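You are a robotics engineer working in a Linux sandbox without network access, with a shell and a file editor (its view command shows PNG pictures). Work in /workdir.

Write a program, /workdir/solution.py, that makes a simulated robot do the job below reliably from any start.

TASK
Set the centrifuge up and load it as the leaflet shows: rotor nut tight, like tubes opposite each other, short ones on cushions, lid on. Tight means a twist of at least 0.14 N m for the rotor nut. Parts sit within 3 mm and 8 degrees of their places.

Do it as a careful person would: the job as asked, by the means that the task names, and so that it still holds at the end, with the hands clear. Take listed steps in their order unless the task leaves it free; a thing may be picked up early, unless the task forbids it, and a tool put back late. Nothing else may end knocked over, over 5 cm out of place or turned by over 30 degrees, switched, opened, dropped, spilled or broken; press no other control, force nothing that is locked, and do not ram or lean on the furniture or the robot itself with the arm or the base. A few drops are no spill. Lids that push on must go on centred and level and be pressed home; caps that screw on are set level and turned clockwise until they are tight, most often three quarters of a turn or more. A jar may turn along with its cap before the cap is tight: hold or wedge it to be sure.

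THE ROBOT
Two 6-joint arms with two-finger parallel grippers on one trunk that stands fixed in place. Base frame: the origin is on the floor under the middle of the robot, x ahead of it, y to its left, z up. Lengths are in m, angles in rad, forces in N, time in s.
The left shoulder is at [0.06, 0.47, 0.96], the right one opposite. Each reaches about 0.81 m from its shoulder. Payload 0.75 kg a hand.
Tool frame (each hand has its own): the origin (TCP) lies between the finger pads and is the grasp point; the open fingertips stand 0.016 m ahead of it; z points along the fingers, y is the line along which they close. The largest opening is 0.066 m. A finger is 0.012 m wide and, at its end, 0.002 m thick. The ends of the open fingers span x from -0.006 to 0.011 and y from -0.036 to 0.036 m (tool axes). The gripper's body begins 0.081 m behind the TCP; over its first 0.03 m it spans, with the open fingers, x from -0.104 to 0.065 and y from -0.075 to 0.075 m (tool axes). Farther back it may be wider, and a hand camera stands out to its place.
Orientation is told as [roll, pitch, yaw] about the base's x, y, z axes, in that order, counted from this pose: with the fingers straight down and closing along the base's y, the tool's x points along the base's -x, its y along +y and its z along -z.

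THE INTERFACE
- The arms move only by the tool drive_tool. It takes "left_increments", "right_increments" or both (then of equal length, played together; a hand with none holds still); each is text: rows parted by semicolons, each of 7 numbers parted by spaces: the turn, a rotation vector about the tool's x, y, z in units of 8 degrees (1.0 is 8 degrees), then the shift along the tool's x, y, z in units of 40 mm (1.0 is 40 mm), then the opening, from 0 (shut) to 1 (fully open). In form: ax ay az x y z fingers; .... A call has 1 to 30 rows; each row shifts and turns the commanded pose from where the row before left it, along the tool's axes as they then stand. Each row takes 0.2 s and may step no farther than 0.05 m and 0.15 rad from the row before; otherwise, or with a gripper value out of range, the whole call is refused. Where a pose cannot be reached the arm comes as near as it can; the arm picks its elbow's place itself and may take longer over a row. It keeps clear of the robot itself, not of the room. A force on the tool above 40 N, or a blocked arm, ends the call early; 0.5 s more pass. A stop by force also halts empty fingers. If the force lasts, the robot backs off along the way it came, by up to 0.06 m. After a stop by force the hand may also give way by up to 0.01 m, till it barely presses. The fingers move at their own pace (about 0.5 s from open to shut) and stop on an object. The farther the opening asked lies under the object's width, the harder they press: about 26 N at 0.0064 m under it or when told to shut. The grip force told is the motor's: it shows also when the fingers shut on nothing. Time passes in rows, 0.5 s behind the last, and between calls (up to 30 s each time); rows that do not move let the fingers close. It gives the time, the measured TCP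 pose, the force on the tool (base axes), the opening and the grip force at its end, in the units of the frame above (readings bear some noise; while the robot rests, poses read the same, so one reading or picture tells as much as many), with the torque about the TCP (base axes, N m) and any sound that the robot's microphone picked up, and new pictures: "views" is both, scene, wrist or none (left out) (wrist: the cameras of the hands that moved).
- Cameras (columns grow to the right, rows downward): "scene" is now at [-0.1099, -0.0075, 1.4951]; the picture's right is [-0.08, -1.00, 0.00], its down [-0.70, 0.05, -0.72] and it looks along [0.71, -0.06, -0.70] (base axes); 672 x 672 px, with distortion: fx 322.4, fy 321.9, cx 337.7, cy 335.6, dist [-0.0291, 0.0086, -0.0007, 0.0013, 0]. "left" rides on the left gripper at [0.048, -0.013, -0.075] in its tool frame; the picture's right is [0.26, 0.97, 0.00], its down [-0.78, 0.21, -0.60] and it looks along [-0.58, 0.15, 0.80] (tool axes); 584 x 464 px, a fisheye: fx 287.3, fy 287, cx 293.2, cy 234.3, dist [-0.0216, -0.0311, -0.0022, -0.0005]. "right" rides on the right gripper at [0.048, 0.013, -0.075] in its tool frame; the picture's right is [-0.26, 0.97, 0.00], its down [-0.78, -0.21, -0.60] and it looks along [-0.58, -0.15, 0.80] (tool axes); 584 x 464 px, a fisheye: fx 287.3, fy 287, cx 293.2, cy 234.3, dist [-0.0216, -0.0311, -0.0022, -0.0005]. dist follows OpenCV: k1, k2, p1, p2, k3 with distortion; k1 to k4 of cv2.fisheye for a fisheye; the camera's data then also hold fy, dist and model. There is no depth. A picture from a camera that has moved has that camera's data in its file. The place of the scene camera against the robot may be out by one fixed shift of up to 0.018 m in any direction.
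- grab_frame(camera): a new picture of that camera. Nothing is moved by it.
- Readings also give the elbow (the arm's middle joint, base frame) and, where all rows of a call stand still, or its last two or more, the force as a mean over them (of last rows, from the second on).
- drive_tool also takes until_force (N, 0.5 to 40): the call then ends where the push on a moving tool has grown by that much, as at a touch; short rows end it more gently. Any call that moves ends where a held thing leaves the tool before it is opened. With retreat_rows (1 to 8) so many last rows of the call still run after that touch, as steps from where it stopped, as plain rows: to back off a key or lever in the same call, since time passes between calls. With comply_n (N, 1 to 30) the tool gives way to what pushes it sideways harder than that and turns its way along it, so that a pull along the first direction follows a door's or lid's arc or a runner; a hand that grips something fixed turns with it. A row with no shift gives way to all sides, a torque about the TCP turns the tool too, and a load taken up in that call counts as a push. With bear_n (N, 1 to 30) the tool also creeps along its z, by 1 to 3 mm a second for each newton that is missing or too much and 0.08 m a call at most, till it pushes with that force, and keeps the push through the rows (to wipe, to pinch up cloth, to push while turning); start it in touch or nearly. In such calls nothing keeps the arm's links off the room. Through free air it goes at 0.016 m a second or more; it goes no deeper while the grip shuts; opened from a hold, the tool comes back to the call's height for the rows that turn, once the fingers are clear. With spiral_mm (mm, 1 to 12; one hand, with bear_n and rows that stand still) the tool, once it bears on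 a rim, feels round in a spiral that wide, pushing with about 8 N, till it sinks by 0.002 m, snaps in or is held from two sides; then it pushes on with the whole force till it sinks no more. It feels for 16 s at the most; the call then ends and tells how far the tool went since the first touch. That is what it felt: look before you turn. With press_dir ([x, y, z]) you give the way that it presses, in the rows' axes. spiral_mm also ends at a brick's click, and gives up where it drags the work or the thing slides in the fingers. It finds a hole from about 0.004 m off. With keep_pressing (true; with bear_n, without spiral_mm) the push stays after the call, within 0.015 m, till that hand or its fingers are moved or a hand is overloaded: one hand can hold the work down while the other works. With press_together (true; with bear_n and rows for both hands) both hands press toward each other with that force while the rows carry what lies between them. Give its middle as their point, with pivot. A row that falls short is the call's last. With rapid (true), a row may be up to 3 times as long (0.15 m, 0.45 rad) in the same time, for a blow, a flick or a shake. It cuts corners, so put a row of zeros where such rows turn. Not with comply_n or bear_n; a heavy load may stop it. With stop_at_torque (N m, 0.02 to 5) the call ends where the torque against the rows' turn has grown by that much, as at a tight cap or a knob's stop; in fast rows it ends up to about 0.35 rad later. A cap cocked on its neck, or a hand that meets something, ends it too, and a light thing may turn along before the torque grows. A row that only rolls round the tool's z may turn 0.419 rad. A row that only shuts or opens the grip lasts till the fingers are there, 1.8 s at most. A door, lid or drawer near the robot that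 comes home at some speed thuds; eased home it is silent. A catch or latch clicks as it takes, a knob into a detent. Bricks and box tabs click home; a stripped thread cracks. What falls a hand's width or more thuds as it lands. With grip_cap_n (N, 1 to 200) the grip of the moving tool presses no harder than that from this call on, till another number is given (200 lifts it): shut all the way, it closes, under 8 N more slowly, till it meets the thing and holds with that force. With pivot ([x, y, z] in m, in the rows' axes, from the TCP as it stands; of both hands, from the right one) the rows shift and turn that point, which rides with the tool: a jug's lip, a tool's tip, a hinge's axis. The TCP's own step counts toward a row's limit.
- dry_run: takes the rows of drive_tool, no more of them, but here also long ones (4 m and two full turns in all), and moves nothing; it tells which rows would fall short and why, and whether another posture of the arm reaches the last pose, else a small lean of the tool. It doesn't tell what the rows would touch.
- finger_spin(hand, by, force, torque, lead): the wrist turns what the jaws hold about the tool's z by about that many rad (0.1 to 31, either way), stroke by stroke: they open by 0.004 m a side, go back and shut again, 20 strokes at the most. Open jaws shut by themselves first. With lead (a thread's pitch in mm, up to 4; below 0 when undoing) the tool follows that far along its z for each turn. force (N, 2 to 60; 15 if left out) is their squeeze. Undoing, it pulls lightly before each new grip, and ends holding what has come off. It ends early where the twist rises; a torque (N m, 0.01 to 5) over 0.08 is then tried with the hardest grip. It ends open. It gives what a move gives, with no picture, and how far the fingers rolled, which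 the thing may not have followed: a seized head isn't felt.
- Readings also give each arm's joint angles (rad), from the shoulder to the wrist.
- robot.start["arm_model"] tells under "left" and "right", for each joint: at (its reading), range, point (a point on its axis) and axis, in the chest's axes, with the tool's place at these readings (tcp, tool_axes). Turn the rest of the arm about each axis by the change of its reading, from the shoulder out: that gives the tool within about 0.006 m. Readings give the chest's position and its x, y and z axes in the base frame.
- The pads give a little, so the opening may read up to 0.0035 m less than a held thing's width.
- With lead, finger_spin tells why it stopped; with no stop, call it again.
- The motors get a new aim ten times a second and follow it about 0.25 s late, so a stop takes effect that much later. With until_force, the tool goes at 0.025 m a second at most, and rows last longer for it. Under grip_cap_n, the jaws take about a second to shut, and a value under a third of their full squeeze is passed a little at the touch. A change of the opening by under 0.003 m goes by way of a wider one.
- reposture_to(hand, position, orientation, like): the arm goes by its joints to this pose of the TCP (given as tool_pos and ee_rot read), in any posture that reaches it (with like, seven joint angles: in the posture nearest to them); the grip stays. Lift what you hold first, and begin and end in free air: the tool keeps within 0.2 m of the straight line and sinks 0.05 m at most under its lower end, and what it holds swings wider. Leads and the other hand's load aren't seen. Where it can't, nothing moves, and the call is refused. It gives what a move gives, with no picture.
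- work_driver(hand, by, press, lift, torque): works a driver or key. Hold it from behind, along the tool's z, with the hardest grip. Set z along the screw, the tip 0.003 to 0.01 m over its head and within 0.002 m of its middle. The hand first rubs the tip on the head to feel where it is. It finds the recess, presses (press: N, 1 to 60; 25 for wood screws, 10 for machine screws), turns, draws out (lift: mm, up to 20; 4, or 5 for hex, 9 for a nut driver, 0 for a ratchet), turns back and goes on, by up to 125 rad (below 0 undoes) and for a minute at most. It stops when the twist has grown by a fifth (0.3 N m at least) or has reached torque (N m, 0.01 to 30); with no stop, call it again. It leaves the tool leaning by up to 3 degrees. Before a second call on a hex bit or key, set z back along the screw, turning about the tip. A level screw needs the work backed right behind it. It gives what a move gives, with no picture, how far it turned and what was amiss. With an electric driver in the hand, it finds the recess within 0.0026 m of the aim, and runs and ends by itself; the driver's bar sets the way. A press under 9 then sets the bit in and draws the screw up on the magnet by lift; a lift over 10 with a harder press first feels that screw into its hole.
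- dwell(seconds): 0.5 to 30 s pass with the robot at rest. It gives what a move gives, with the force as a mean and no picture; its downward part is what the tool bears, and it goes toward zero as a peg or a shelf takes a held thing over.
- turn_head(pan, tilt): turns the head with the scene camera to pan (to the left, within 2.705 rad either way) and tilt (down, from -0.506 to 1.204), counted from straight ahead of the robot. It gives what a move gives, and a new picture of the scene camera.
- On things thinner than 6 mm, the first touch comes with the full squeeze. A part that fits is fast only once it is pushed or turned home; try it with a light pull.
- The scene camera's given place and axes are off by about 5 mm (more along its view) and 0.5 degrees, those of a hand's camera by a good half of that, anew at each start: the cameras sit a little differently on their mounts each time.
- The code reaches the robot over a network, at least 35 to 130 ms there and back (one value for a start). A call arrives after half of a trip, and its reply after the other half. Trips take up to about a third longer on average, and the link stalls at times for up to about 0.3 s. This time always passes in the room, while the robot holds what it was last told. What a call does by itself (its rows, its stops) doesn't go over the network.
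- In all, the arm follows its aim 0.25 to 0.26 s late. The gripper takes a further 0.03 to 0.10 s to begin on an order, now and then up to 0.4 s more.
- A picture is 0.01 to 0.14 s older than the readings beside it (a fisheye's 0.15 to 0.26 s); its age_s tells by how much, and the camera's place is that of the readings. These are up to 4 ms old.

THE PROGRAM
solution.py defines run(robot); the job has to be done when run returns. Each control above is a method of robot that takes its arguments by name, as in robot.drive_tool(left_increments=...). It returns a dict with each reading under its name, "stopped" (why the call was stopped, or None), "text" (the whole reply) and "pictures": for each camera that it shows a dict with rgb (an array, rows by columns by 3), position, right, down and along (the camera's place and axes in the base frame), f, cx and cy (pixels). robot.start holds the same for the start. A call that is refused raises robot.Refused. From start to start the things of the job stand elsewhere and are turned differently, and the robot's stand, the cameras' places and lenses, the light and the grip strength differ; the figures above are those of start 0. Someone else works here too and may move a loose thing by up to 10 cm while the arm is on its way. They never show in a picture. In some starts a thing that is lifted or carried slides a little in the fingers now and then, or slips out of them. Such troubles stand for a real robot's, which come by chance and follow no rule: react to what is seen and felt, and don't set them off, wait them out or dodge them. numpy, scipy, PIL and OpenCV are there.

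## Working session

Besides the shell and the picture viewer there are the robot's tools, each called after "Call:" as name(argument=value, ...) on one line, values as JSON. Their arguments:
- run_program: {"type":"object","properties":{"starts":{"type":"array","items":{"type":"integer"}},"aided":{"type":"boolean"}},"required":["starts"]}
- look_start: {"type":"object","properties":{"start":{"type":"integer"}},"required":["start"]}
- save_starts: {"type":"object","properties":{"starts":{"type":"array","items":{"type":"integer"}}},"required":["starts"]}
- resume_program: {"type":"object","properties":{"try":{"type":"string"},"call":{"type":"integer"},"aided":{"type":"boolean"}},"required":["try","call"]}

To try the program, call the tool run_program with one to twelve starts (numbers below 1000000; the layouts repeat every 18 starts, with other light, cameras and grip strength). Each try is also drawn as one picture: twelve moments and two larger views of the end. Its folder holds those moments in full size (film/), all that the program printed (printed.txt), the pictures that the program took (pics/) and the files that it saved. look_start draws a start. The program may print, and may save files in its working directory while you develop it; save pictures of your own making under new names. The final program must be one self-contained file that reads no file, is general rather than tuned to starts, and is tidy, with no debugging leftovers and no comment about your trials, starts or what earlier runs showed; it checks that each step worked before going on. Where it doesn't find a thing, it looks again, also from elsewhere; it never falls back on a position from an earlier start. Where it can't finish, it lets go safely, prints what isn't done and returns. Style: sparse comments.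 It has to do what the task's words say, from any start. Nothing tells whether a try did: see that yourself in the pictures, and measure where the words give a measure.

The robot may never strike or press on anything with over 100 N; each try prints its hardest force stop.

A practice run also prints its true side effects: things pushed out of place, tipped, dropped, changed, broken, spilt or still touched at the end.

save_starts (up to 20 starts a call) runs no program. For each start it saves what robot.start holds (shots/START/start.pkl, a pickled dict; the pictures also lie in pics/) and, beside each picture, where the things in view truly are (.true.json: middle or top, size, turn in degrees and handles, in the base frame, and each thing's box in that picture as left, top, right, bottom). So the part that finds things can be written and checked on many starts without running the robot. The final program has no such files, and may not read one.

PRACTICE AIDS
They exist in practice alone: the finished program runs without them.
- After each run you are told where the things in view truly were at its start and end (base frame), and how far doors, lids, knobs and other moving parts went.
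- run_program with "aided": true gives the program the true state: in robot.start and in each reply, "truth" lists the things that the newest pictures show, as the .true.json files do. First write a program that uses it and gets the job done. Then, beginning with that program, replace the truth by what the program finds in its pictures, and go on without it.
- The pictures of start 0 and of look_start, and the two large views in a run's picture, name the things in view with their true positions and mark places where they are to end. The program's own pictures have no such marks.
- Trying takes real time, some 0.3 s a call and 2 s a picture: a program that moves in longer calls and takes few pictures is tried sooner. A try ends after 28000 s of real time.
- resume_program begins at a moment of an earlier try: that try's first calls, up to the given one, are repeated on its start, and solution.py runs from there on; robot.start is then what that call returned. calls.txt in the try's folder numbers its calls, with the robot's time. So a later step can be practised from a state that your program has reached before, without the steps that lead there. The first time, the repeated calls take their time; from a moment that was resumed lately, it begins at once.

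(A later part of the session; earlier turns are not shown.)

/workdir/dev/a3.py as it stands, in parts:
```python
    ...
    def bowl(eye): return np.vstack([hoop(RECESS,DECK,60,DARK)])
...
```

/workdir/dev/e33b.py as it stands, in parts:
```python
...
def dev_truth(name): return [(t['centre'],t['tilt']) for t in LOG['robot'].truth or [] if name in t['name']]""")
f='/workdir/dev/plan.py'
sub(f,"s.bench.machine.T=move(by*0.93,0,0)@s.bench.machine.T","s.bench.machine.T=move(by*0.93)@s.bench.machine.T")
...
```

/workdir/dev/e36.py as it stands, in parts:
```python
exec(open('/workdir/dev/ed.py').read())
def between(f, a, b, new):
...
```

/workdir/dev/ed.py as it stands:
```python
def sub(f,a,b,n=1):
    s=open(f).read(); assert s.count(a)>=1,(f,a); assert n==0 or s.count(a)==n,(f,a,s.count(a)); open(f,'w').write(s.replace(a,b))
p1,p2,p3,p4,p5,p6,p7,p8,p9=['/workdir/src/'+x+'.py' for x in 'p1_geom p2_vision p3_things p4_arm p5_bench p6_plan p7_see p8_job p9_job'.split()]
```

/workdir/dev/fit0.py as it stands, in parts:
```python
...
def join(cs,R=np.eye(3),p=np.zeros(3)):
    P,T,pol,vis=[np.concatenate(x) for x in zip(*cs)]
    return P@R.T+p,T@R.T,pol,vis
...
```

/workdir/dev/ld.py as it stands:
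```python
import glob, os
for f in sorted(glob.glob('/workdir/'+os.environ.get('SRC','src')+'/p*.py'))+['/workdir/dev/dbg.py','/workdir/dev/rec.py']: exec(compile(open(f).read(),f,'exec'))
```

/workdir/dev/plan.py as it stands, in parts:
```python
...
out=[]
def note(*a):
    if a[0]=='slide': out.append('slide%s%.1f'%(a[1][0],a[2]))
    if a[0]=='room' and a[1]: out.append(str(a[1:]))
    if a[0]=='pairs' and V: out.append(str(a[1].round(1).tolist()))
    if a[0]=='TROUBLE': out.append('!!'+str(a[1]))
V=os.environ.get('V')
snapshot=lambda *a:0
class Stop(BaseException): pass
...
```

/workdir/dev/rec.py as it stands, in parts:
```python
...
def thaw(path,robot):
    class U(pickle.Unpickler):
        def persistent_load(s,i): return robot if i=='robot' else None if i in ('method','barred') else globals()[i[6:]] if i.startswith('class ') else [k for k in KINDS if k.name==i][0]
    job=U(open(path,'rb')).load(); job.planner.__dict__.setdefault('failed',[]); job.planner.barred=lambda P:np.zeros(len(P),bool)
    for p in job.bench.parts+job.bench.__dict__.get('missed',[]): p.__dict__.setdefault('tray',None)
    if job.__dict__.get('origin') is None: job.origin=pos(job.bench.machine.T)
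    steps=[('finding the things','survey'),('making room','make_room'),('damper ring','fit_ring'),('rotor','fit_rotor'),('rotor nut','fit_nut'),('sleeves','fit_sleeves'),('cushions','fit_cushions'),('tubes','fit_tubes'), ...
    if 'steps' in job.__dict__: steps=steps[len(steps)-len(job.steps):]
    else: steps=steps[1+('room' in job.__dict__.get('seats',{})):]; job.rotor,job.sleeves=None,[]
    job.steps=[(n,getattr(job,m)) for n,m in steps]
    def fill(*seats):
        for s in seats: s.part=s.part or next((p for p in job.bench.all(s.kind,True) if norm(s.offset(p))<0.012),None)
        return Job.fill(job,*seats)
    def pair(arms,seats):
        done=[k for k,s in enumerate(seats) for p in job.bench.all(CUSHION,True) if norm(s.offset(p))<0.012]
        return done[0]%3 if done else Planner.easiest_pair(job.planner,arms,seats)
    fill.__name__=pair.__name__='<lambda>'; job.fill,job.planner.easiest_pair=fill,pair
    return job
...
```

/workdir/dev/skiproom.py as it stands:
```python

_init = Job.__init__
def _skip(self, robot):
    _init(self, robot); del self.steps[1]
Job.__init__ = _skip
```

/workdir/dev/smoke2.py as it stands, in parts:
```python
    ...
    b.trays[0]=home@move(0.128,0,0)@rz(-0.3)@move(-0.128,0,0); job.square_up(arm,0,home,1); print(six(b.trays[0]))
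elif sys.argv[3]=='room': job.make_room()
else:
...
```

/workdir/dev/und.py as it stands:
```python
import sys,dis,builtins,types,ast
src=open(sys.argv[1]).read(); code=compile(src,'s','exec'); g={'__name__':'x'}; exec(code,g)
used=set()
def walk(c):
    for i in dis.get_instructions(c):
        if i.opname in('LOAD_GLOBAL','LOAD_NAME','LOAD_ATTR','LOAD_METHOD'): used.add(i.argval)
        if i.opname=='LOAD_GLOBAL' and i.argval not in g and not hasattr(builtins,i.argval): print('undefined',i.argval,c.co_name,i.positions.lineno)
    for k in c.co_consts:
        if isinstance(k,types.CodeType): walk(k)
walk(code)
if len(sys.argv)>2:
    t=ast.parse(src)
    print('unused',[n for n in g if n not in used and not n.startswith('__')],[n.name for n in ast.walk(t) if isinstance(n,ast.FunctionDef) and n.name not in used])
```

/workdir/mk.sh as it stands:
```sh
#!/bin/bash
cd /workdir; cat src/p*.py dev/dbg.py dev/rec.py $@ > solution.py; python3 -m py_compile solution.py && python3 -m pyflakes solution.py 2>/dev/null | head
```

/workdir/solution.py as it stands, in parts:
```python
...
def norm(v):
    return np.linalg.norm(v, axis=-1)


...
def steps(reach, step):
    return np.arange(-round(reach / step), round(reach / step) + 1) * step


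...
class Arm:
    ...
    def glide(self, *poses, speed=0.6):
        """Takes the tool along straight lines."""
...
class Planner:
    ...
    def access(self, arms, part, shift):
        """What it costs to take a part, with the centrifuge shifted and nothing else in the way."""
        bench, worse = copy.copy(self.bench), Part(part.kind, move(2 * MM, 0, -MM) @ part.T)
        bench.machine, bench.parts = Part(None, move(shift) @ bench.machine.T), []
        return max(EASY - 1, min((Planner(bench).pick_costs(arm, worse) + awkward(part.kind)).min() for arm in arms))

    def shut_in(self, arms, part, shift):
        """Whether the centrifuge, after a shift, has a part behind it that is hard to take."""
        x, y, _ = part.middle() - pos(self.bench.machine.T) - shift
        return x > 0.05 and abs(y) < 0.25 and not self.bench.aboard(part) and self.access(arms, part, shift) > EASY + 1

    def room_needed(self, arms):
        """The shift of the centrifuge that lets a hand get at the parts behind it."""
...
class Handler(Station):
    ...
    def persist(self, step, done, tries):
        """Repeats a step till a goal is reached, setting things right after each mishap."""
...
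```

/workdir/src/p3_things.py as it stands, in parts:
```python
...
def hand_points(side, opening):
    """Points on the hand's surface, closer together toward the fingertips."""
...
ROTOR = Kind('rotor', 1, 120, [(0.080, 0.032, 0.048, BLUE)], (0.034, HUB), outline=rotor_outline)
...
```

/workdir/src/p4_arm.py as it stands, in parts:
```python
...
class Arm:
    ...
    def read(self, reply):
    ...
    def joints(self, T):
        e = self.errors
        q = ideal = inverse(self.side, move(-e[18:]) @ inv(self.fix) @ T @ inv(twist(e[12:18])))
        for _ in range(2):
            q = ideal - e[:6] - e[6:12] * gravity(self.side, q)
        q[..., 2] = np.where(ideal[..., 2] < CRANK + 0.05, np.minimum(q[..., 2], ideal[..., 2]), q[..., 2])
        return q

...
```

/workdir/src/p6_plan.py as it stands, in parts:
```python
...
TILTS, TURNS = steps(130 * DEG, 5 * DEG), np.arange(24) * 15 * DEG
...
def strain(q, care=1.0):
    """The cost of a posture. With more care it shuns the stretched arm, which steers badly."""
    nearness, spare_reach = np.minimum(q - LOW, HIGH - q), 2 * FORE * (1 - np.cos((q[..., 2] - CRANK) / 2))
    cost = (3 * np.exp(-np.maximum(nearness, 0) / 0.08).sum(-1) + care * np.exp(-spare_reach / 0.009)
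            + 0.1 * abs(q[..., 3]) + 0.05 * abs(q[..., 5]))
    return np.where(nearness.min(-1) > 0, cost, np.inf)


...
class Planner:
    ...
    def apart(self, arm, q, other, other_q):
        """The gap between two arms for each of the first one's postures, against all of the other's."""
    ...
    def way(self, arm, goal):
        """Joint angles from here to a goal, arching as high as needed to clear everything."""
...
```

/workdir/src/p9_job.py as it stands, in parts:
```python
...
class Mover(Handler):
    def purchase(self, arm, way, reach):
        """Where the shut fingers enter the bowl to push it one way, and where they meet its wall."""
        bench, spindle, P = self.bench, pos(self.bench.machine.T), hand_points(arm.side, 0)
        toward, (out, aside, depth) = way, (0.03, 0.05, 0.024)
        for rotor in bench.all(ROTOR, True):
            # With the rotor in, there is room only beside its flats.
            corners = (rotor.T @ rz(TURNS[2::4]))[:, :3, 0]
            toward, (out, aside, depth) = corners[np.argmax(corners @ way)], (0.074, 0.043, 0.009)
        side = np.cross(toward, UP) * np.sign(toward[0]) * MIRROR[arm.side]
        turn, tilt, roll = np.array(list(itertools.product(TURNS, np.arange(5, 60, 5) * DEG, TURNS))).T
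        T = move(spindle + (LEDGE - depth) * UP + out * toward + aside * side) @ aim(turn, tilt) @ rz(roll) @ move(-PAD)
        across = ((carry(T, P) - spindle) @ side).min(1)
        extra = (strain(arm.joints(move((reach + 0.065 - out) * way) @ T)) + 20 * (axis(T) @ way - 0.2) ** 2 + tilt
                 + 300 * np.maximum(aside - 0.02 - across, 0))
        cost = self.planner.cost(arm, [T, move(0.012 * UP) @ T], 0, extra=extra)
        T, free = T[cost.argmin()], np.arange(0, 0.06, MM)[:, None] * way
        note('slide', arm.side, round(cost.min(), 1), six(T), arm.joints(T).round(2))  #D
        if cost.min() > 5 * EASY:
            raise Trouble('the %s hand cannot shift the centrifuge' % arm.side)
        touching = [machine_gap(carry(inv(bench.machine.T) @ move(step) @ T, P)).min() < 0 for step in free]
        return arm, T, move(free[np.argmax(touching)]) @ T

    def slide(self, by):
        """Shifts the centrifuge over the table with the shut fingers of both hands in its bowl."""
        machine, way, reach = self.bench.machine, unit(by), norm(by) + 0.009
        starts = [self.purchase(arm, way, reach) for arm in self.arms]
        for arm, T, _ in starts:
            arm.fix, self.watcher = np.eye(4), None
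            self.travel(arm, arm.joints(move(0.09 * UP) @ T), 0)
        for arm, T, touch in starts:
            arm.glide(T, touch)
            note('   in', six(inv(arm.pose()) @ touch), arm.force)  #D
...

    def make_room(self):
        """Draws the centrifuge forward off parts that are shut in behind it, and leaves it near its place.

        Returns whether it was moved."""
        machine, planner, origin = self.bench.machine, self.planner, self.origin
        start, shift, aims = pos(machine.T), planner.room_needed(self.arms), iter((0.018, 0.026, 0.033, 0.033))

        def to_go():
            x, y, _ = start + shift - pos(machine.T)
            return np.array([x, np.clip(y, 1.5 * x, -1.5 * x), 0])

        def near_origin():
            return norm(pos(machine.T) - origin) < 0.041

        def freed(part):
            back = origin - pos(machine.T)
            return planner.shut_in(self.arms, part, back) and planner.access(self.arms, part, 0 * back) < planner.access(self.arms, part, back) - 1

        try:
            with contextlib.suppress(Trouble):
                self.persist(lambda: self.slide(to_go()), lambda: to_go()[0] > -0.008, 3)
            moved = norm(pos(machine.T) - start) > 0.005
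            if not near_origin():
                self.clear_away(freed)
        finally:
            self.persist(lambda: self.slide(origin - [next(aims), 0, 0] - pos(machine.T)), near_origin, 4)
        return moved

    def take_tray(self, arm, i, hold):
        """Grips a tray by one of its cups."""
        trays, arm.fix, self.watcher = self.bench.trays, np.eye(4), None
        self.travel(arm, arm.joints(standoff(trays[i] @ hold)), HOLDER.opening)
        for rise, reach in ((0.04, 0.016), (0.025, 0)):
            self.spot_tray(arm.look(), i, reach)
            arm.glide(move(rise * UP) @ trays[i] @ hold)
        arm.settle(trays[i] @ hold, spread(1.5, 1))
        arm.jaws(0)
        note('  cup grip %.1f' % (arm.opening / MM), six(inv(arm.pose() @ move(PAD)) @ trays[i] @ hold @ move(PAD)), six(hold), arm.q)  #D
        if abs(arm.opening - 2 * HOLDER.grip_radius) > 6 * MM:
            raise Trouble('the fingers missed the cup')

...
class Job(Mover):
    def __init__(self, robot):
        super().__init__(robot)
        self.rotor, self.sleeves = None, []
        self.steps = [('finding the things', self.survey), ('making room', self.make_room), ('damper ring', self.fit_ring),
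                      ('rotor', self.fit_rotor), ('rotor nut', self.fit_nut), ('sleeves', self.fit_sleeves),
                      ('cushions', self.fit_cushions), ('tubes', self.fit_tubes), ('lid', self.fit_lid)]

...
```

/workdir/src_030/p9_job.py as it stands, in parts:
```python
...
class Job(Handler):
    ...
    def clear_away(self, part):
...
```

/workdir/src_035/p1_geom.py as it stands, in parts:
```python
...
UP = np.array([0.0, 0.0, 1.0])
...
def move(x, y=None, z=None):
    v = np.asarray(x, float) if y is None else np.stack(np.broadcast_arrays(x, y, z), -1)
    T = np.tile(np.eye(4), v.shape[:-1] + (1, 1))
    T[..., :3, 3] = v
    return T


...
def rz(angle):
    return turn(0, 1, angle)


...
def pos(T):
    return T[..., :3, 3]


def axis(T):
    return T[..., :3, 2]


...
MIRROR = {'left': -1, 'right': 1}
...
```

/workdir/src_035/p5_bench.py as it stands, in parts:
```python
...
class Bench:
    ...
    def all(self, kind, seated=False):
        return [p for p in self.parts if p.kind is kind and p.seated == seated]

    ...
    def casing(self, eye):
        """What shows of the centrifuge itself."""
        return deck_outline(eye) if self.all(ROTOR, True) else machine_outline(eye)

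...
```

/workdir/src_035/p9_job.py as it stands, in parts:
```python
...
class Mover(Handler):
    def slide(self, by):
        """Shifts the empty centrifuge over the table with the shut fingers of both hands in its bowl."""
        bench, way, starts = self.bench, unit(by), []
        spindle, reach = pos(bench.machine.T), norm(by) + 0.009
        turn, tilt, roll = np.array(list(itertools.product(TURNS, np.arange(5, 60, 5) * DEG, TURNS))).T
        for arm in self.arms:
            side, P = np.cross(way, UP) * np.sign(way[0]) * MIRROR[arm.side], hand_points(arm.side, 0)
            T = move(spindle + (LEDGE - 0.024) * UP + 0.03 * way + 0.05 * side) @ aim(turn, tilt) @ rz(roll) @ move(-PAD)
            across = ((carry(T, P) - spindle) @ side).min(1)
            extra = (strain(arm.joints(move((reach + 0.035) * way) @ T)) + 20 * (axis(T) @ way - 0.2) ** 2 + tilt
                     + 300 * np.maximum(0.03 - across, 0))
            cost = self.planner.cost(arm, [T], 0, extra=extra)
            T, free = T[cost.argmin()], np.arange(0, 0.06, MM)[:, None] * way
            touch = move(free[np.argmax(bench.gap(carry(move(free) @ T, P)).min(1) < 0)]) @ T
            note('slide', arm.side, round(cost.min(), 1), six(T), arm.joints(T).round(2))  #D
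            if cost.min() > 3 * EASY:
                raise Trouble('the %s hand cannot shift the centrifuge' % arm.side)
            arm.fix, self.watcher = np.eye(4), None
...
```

```bash
cd /workdir && grep -n "TABLE" src/p1_geom.py src/p2_vision.py | head -5; python3 - <<'E'
exec(open('/workdir/dev/ed.py').read())
s=open(p9).read(); i=s.index("    def purchase"); j=s.index("        turn, tilt, roll = ",i)
s=s[:i]+'''    def purchase(self, arm, way, reach):
        """Where the shut fingers go down to push the centrifuge one way, and where they then meet it."""
        bench, spindle, P = self.bench, pos(self.bench.machine.T), hand_points(arm.side, 0)
        toward, (out, aside, depth) = way, (0.03, 0.05, 0.024)
        for rotor in bench.all(ROTOR, True):
            # With the rotor in the bowl, there is room only beside its nearer flats, and in front of the casing.
            corners = (rotor.T @ rz(TURNS[2::4]))[:, :3, 0]
            toward, (out, aside, depth) = ((corners[np.argmax(corners @ way)], (0.074, 0.043, 0.009)) if way[0] < 0
                                           else (bench.machine.T[:3, 0], (-0.186, 0.08, 0.012)))
        side = np.cross(toward, UP) * np.sign(toward[0]) * MIRROR[arm.side]
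'''+s[j:]
open(p9,'w').write(s)
sub(p9,"move((reach + 0.065 - out) * way)","move((reach + 0.035) * way)")
sub(p9,"with the shut fingers of both hands in its bowl.","with the shut fingers of both hands.")
sub('/workdir/dev/plan.py',"    if a[0]=='TROUBLE': out.append('!!'+str(a[1]))","    if a[0]=='TROUBLE':\n        out.append('!!'+str(a[1]))\n        if sum(o.startswith('!!') for o in out)>4: print(' '.join(out)); sys.exit()")
sub('/workdir/dev/plan.py',"out.append('slide%s%.1f'%(a[1][0],a[2]))","out.append('slide%s%.1f%s'%(a[1][0],a[2],a[3:] if V else ''))")
E
(STEPS="fit_ring fit_rotor fit_nut fit_sleeves fit_cushions fit_tubes" python3 dev/plan.py 11 17 > v/plan_a.txt 2>&1 &  V=1 STEPS="fit_ring fit_rotor fit_nut fit_sleeves" python3 dev/plan.py 2 13 > v/plan_b.txt 2>&1; wait); cat v/plan_a.txt v/plan_b.txt | cut -c1-1500
```

```text
src/p1_geom.py:17:TABLE, HALF_TABLE, TABLE_EDGE = 0.74, 0.70, 0.23
src/p1_geom.py:102:    return move(*pos(T)[:2], TABLE) @ rz(heading(T))
L11 sle:r3.7/60/e0.76,1.15 cus:l1.1/10/e2.26,1.00 cus:l1.8/15/e2.34,0.95 ([gree], 93, 0,0:30.4 -20,0:22.8 -38,0:13.6 -55,0:12.8 -20,28:21.3, ->, array([-55.,   0.,   0.])) slidel6.7 slider7.1 gre:l1.5/40/e0.75,1.74>[0.42 0.32] slidel5.0 slider2.9 63s
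L17 ([slee, roto], 66, 0,0:87.0 -20,0:34.6 -38,0:24.4 -55,0:17.0, ->, array([-55.,   0.,   0.])) slidel7.0 slider6.6 sle:r3.7/55/e0.72,1.46>[ 0.51 -0.45] rot:l4.2/45/e0.79,1.63>[0.47 0.39] slidel8.3 slider19.2 cus:l0.8/10/e1.77,1.26 cus:l1.2/10/e2.37,0.98 37s
L2 dam:l0.3/15/e1.11,1.22 rot:l0.3/10/e2.15,1.05 rot:l0.2/10/e1.87,1.04 sle:l0.1/20/e1.48,1.15 sle:l0.1/20/e1.73,1.19 sle:l0.2/30/e1.16,1.28 sle:l0.3/25/e2.45,1.24 sle:l0.3/10/e2.33,1.40 ([slee], 87, 0,0:37.7 -20,0:25.2 -38,0:22.1 -55,0:12.8 -20,28:23.2, ->, array([-55.,   0.,   0.])) slidel7.7(array([  20.1, -152.8,   38.6,  397.1,  113. ,  833.3]), array([0.61, 0.64, 1.53, 0.68, 1.06, 0.43])) slider7.4(array([-142.4,   59. ,   38.6,  386.1,   17.2,  836.9]), array([ 0.78,  0.87,  1.07,  0.67,  1.15, -1.84])) sle:l2.9/50/e0.79,1.56>[0.52 0.56] slidel6.1(array([153.8,  20.3,  -4.5, 223.5, 154.6, 833.2]), array([ 0.98,  0.15,  2.33,  0.67,  0.38, -2.57])) slider5.2(array([-150. ,   -0. ,   -0. ,  213.4,  -14.8,  832.4]), array([ 1.16,  0.4 ,  1.94,  0.57,  0.4 , -2.47])) sle:l0.5/40/e1.58,1.37 45s
L13 dam:l2.8/-25/e1.79,0.82 rot:l1.0/35/e1.66,1.08 rot:l1.9/-30/e2.04,0.94 sle:l0.3/20/e1.45,1.00 sle:l0.4/35/e1.16,0.92 sle:l0.6/40/e2.19,1.08 sle:l1.1/20/e1.74,0.80 sle:l1.7/50/e0.92,1.15 ([slee], 88, 0,0:40.4 -20,0:32.9 -38,0:15.5 -55,0:12.8 -20,28:36.3, ->, array([-55.,   0.,   0.])) slidel6.7(array([  59. , -142.5,   25.2,  395.4,   -4.6,  833.6]), array([0.75, 0.85, 1.09, 0.63, 1.14, 1.36])) slider7.3(array([   0. , -157. ,  -42.9,  394.7, -103.2,  833.8]), array([0.59, 0.64, 1.53, 0.76, 1.02, 0.14])) sle:r3.0/50/e0.68,1.64>[ 0.47 -0.58] slidel4.2(array([148.9,  19.6,  -5.3, 221.7,  33. , 832.8]), array([ 1.1 ,  0.35,  2.01,  0.7 ,  0.37, -2.28])) slider7.8(array([-160.5,    0. ,   -7.3,  216.3, -135.6,  832.9]), array([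 1.09,  0.15,  2.28,  0.24,  0.34, -2.28])) sle:r0.3/25/e2.02,1.15 38s
```

```bash
cd /workdir && python3 - <<'E'
exec(open('/workdir/dev/ed.py').read())
s=open(p9).read(); i=s.index("    def make_room"); j=s.index("    def take_tray",i)
s=s[:i]+'''    def in_place(self):
        return norm(pos(self.bench.machine.T) - self.origin) < 0.041

    def put_back(self):
        """Pushes the centrifuge back toward its place, but not so far as to meet what stands behind it."""
        short = iter((0.018, 0.026, 0.033, 0.033))
        self.persist(lambda: self.slide(self.origin - [next(short), 0, 0] - pos(self.bench.machine.T)), self.in_place, 4)

    def make_room(self):
        """Draws the centrifuge forward off parts that are shut in behind it. Returns whether it was moved."""
        machine, planner = self.bench.machine, self.planner
        start, shift = pos(machine.T), planner.room_needed(self.arms)

        def to_go():
            x, y, _ = start + shift - pos(machine.T)
            return np.array([x, np.clip(y, 1.5 * x, -1.5 * x), 0])

        def freed(part):
            back = self.origin - pos(machine.T)
            return planner.shut_in(self.arms, part, back) and planner.access(self.arms, part, 0 * back) < planner.access(self.arms, part, back) - 1

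        try:
            with contextlib.suppress(Trouble):
                self.persist(lambda: self.slide(to_go()), lambda: to_go()[0] > -0.008, 3)
            moved = norm(pos(machine.T) - start) > 0.005
            if not self.in_place():
                self.clear_away(freed)
        finally:
            self.put_back()
        return moved

'''+s[j:]
open(p9,'w').write(s)
sub(p9,"('tubes', self.fit_tubes), ('lid', self.fit_lid)]","('tubes', self.fit_tubes), ('lid', self.fit_lid),\n                      ('centrifuge back in its place', self.put_back)]")
sub('/workdir/dev/rec.py',"""('lid','fit_lid')]
    if 'steps' in job.__dict__: steps=steps[len(steps)-len(job.steps):]""","""('lid','fit_lid'),('centrifuge back in its place','put_back')]
    if 'steps' in job.__dict__: steps=steps[[n for n,_ in steps].index(job.steps[0][0]):] if job.steps else []""")
E
./mk.sh dev/skiproom.py; python3 dev/und.py solution.py; sed -n 1,60p src/p9_job.py; timeout 280 python3 dev/smoke2.py 034_start74 59 room 2>&1 | tail -30 | cut -c1-200
```

```text
# ---------------------------------------------------------------- getting at parts that are shut in

class Mover(Handler):
    def purchase(self, arm, way, reach):
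        """Where the shut fingers go down to push the centrifuge one way, and where they then meet it."""
        bench, spindle, P = self.bench, pos(self.bench.machine.T), hand_points(arm.side, 0)
        toward, (out, aside, depth) = way, (0.03, 0.05, 0.024)
        for rotor in bench.all(ROTOR, True):
            # With the rotor in the bowl, there is room only beside its nearer flats, and in front of the casing.
            corners = (rotor.T @ rz(TURNS[2::4]))[:, :3, 0]
            toward, (out, aside, depth) = ((corners[np.argmax(corners @ way)], (0.074, 0.043, 0.009)) if way[0] < 0
                                           else (bench.machine.T[:3, 0], (-0.186, 0.08, 0.012)))
        side = np.cross(toward, UP) * np.sign(toward[0]) * MIRROR[arm.side]
        turn, tilt, roll = np.array(list(itertools.product(TURNS, np.arange(5, 60, 5) * DEG, TURNS))).T
        T = move(spindle + (LEDGE - depth) * UP + out * toward + aside * side) @ aim(turn, tilt) @ rz(roll) @ move(-PAD)
        across = ((carry(T, P) - spindle) @ side).min(1)
        extra = (strain(arm.joints(move((reach + 0.035) * way) @ T)) + 20 * (axis(T) @ way - 0.2) ** 2 + tilt
                 + 300 * np.maximum(aside - 0.02 - across, 0))
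        cost = self.planner.cost(arm, [T, move(0.012 * UP) @ T], 0, extra=extra)
        T, free = T[cost.argmin()], np.arange(0, 0.06, MM)[:, None] * way
        note('slide', arm.side, round(cost.min(), 1), six(T), arm.joints(T).round(2))  #D
        if cost.min() > 5 * EASY:
            raise Trouble('the %s hand cannot shift the centrifuge' % arm.side)
        touching = [machine_gap(carry(inv(bench.machine.T) @ move(step) @ T, P)).min() < 0 for step in free]
        return arm, T, move(free[np.argmax(touching)]) @ T

    def slide(self, by):
        """Shifts the centrifuge over the table with the shut fingers of both hands."""
        machine, way, reach = self.bench.machine, unit(by), norm(by) + 0.009
        starts = [self.purchase(arm, way, reach) for arm in self.arms]
        for arm, T, _ in starts:
            arm.fix, self.watcher = np.eye(4), None
            self.travel(arm, arm.joints(move(0.09 * UP) @ T), 0)
        for arm, T, touch in starts:
            arm.glide(T, touch)
            note('   in', six(inv(arm.pose()) @ touch), arm.force)  #D

        def gone():
            return np.mean([(pos(arm.pose()) - pos(touch)) @ way for arm, _, touch in starts])

        def push(arm, touch, ahead):
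            above = arm.pose()[2, 3] - touch[2, 3]
            rise = np.clip(0.5 * MM * (arm.force[2] - 5), -above, 2 * MM)
            note('   push', round(gone() / MM), ((pos(arm.pose()) - pos(touch)) / MM).round(), arm.force)  #D
            return norm(arm.force) < 29 and arm.nudge(move(ahead * way + (above + rise) * UP) @ touch, 0.6)

        for _ in range(50):
            ahead = min(gone() + 0.008, reach + 0.002)
            if gone() > reach or any(push(arm, touch, ahead) for arm, _, touch in starts):
                break
        shift = (gone() - 0.007) * way
        for arm in self.arms:
            arm.slacken()
        for arm, T, touch in starts:
            back = move(pos(T) - pos(touch) - 0.003 * way) @ arm.pose()
            arm.glide(back, move(0.08 * UP) @ back)
        self.relocate(self.nearest(pos(machine.T)), move(shift) @ machine.T)

 93    4    settle [ 0.   0.  -0.   0.1 -0.   0. ] [ 0.  -1.1 -3. ]
 94    4   shut 21.0 [-0.  -0.   0.  -0.1  0.  -0. ]
 95    4 place sleeve 0.2 [-0.49  0.74  1.47  0.82  1.34 -2.24]
 99    4   held 0.90 [64, 64] [-0. -0. -0.  0.  0.  0.] to seat [  0.   0. -30.   0.   0.  22.]
 99    4    lower [0. 0.] [ 0.  0. 22.] [ 0.  -1.1 -3. ] 0
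100    4    lower [-0.  0.] [-0.  -0.  15.4] [ 0.  -1.1 -3. ] 0
101    4    lower [-0.  0.] [-0.  -0.   8.9] [ 0.  -1.1 -3. ] 0
102    4    lower [-0.  0.] [-0.  -0.   2.5] [ 0.  -1.1 -3. ] 0
103    4    lower [-0.  0.] [-0.  -0.  -1.1] [ 0.  -1.1 -3. ] 0
104    4    lower [-0.  0.] [-0.  -0.  -4.6] [ 0.  -1.1 -3. ] 0
105    4    lower [-0.  0.] [-0. -0. -8.] [ 0.  -1.1 -3. ] 0
108    6 slide left 2.3 [ 118.  -118.    43.2  431.9  117.5  818.8] [0.72 0.52 1.79 0.46 0.38 1.81]
108    6 slide right 2.2 [-118.  -118.   -43.2  431.9    0.8  818.8] [0.86 0.73 1.39 0.18 0.55 2.31]
111    6    in [ 0.   0.   0.   0.  -0.  -0.1] [ 0.  -1.1 -3. ]
112    6    in [-0.   0.  -0.   0.1  0.  -0.1] [ 1.7 -0.7 -0.3]
112    6    push 0 [-0.  0. -0.] [ 0.  -1.1 -3. ]
113    6    push 4 [-0. -0. -0.] [ 1.7 -0.7 -0.3]
114    6    push 8 [ 8.  0. -0.] [ 0.  -1.1 -3. ]
115    6    push 12 [ 8. -0. -0.] [ 1.7 -0.7 -0.3]
116    6    push 16 [16.  0. -0.] [ 0.  -1.1 -3. ]
117    6    push 20 [16. -0. -0.] [ 1.7 -0.7 -0.3]
118    6    push 24 [24.  0. -0.] [ 0.  -1.1 -3. ]
119    6    push 28 [24. -0. -0.] [ 1.7 -0.7 -0.3]
120    6    push 32 [32.  0. -0.] [ 0.  -1.1 -3. ]
121    6    push 36 [32. -0. -0.] [ 1.7 -0.7 -0.3]
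122    6    push 40 [40.  0. -0.] [ 0.  -1.1 -3. ]
123    6    push 44 [40.  0.  0.] [ 1.7 -0.7 -0.3]
124    6    push 48 [48.  0.  0.] [ 0.  -1.1 -3. ]
125    6    push 49 [48.  0.  0.] [ 1.7 -0.7 -0.3]
132    6 relocate 0.9 [ 0.   0.  -0.  43.   2.7  0. ]
```

```bash
cd /workdir && python3 - <<'E'
exec(open('/workdir/dev/ed.py').read())
sub(p9,"""        extra = (strain(arm.joints(move((reach + 0.035) * way) @ T)) + 20 * (axis(T) @ way - 0.2) ** 2 + tilt
                 + 300 * np.maximum(aside - 0.02 - across, 0))
""","""        extra = (strain(arm.joints(move((reach + 0.035) * way) @ T)) + 20 * (axis(T) @ way - 0.2) ** 2 + tilt
                 + 600 * np.maximum(0.031 - across, 0))
""")
sub('/workdir/dev/smoke2.py',"elif sys.argv[3]=='room'","""elif sys.argv[3]=='loaded':
    on=note
    def note(*a):
        if a[0]=='   in': on('apart',job.planner.apart(job.arms[0],job.arms[0].q,job.arms[1],job.arms[1].q))
        if a[0] not in ('   push',): on(*a)
    job.slide(np.array([-0.04,0,0])); job.put_back()
elif sys.argv[3]=='room'""")
E
for x in "034_start74 541" "034_start107 $(ls runs/034_start107/snap | sed -n 10p | sed 's/^0*//;s/.pkl//')"; do timeout 280 python3 dev/smoke2.py $x loaded 2>&1 | tail -30 | cut -c1-200; done
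```

```text
541    0 slide left 10.6 [  -0.  -157.    42.9  365.3  114.9  833.8] [0.64 0.57 1.67 0.71 1.   0.15]
541    1 slide right 10.2 [-134.1  -55.6    6.   352.3   15.6  834.3] [0.83 0.77 1.26 0.7  1.04 2.84]
545    1 apart [0.04]
545    1    in [-0.   0.2 -0.1 -0.3  1.1  0.3] [ 0.1  0.7 -2.3]
546    1 apart [0.05]
546    1    in [ 0.1 -0.1  0.  -1.   0.3  1.6] [ 1.8  2.1 -0.5]
566    1 relocate 0.9 [  0.    0.   -0.  -43.9  -2.9   0. ]
566    2 slide left 2.9 [160.5   0.   -7.3 201.8 156.6 833.5] [ 1.03  0.15  2.28  0.49  0.52 -2.6 ]
566    2 slide right 12.4 [  -0.  -174.7  -22.2  198.5   -9.7  833.3] [1.2  0.48 1.7  0.23 0.78 1.06]
571    2 apart [0.08]
571    2    in [ 0.   0.   0.  -0.  -0.  -0.1] [ 0.1  0.7 -2.3]
572    2 apart [0.06]
572    2    in [-0.  -0.  -0.   0.   0.  -0.1] [ 1.8  2.1 -0.5]
589    3 relocate 0.9 [ 0.   0.   0.  29.9  2.   0. ]
480    0 slide left 11.0 [  -0.  -152.9   48.2  354.2  126.4  833. ] [0.59 0.54 1.77 0.85 0.98 0.05]
480    1 slide right 11.2 [-92.8 120.9  58.3 348.7  29.2 835.8] [ 0.82  0.7   1.48  1.08  0.75 -1.2 ]
483    1 apart [0.06]
483    1    in [-0.1  0.2 -0.1 -0.5  1.1  1.1] [-0.4  0.7 -3.5]
484    1 apart [0.05]
484    1    in [-0.   0.2  0.1  1.3  0.2  1. ] [ 0.  -0.1  0.4]
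504    1 relocate 0.9 [  0.    0.    0.  -44.   -1.2   0. ]
504    2 slide left 11.1 [162.1  -0.  -14.3 190.7 164.3 833.8] [ 0.99  0.14  2.29  0.54  0.61 -2.58]
504    2 slide right 18.7 [-117.8 -117.8   11.   191.    -3.6  833.3] [1.17 0.62 1.45 0.34 1.11 2.6 ]
509    2 apart [0.08]
509    2    in [-0.   0.   0.  -0.   0.  -0.1] [-0.4  0.7 -3.5]
510    2 apart [0.05]
510    2    in [-0.  -0.  -0.  -0.   0.1 -0.1] [ 0.  -0.1  0.4]
527    2 relocate 0.9 [ 0.   0.   0.  30.   0.8  0. ]
```

```bash
cd /workdir && python3 - <<'E'
exec(open('/workdir/dev/ed.py').read())
sub(p9,"            arm.glide(T, touch)\n","            arm.glide(move(0.09 * UP) @ T, T, touch)\n")
E
./mk.sh dev/skiproom.py; python3 dev/und.py solution.py; tail -5 solution.py; rm -rf src_036; cp -r src src_036
```

```text
_init = Job.__init__
def _skip(self, robot):
    _init(self, robot); del self.steps[1]
Job.__init__ = _skip
```

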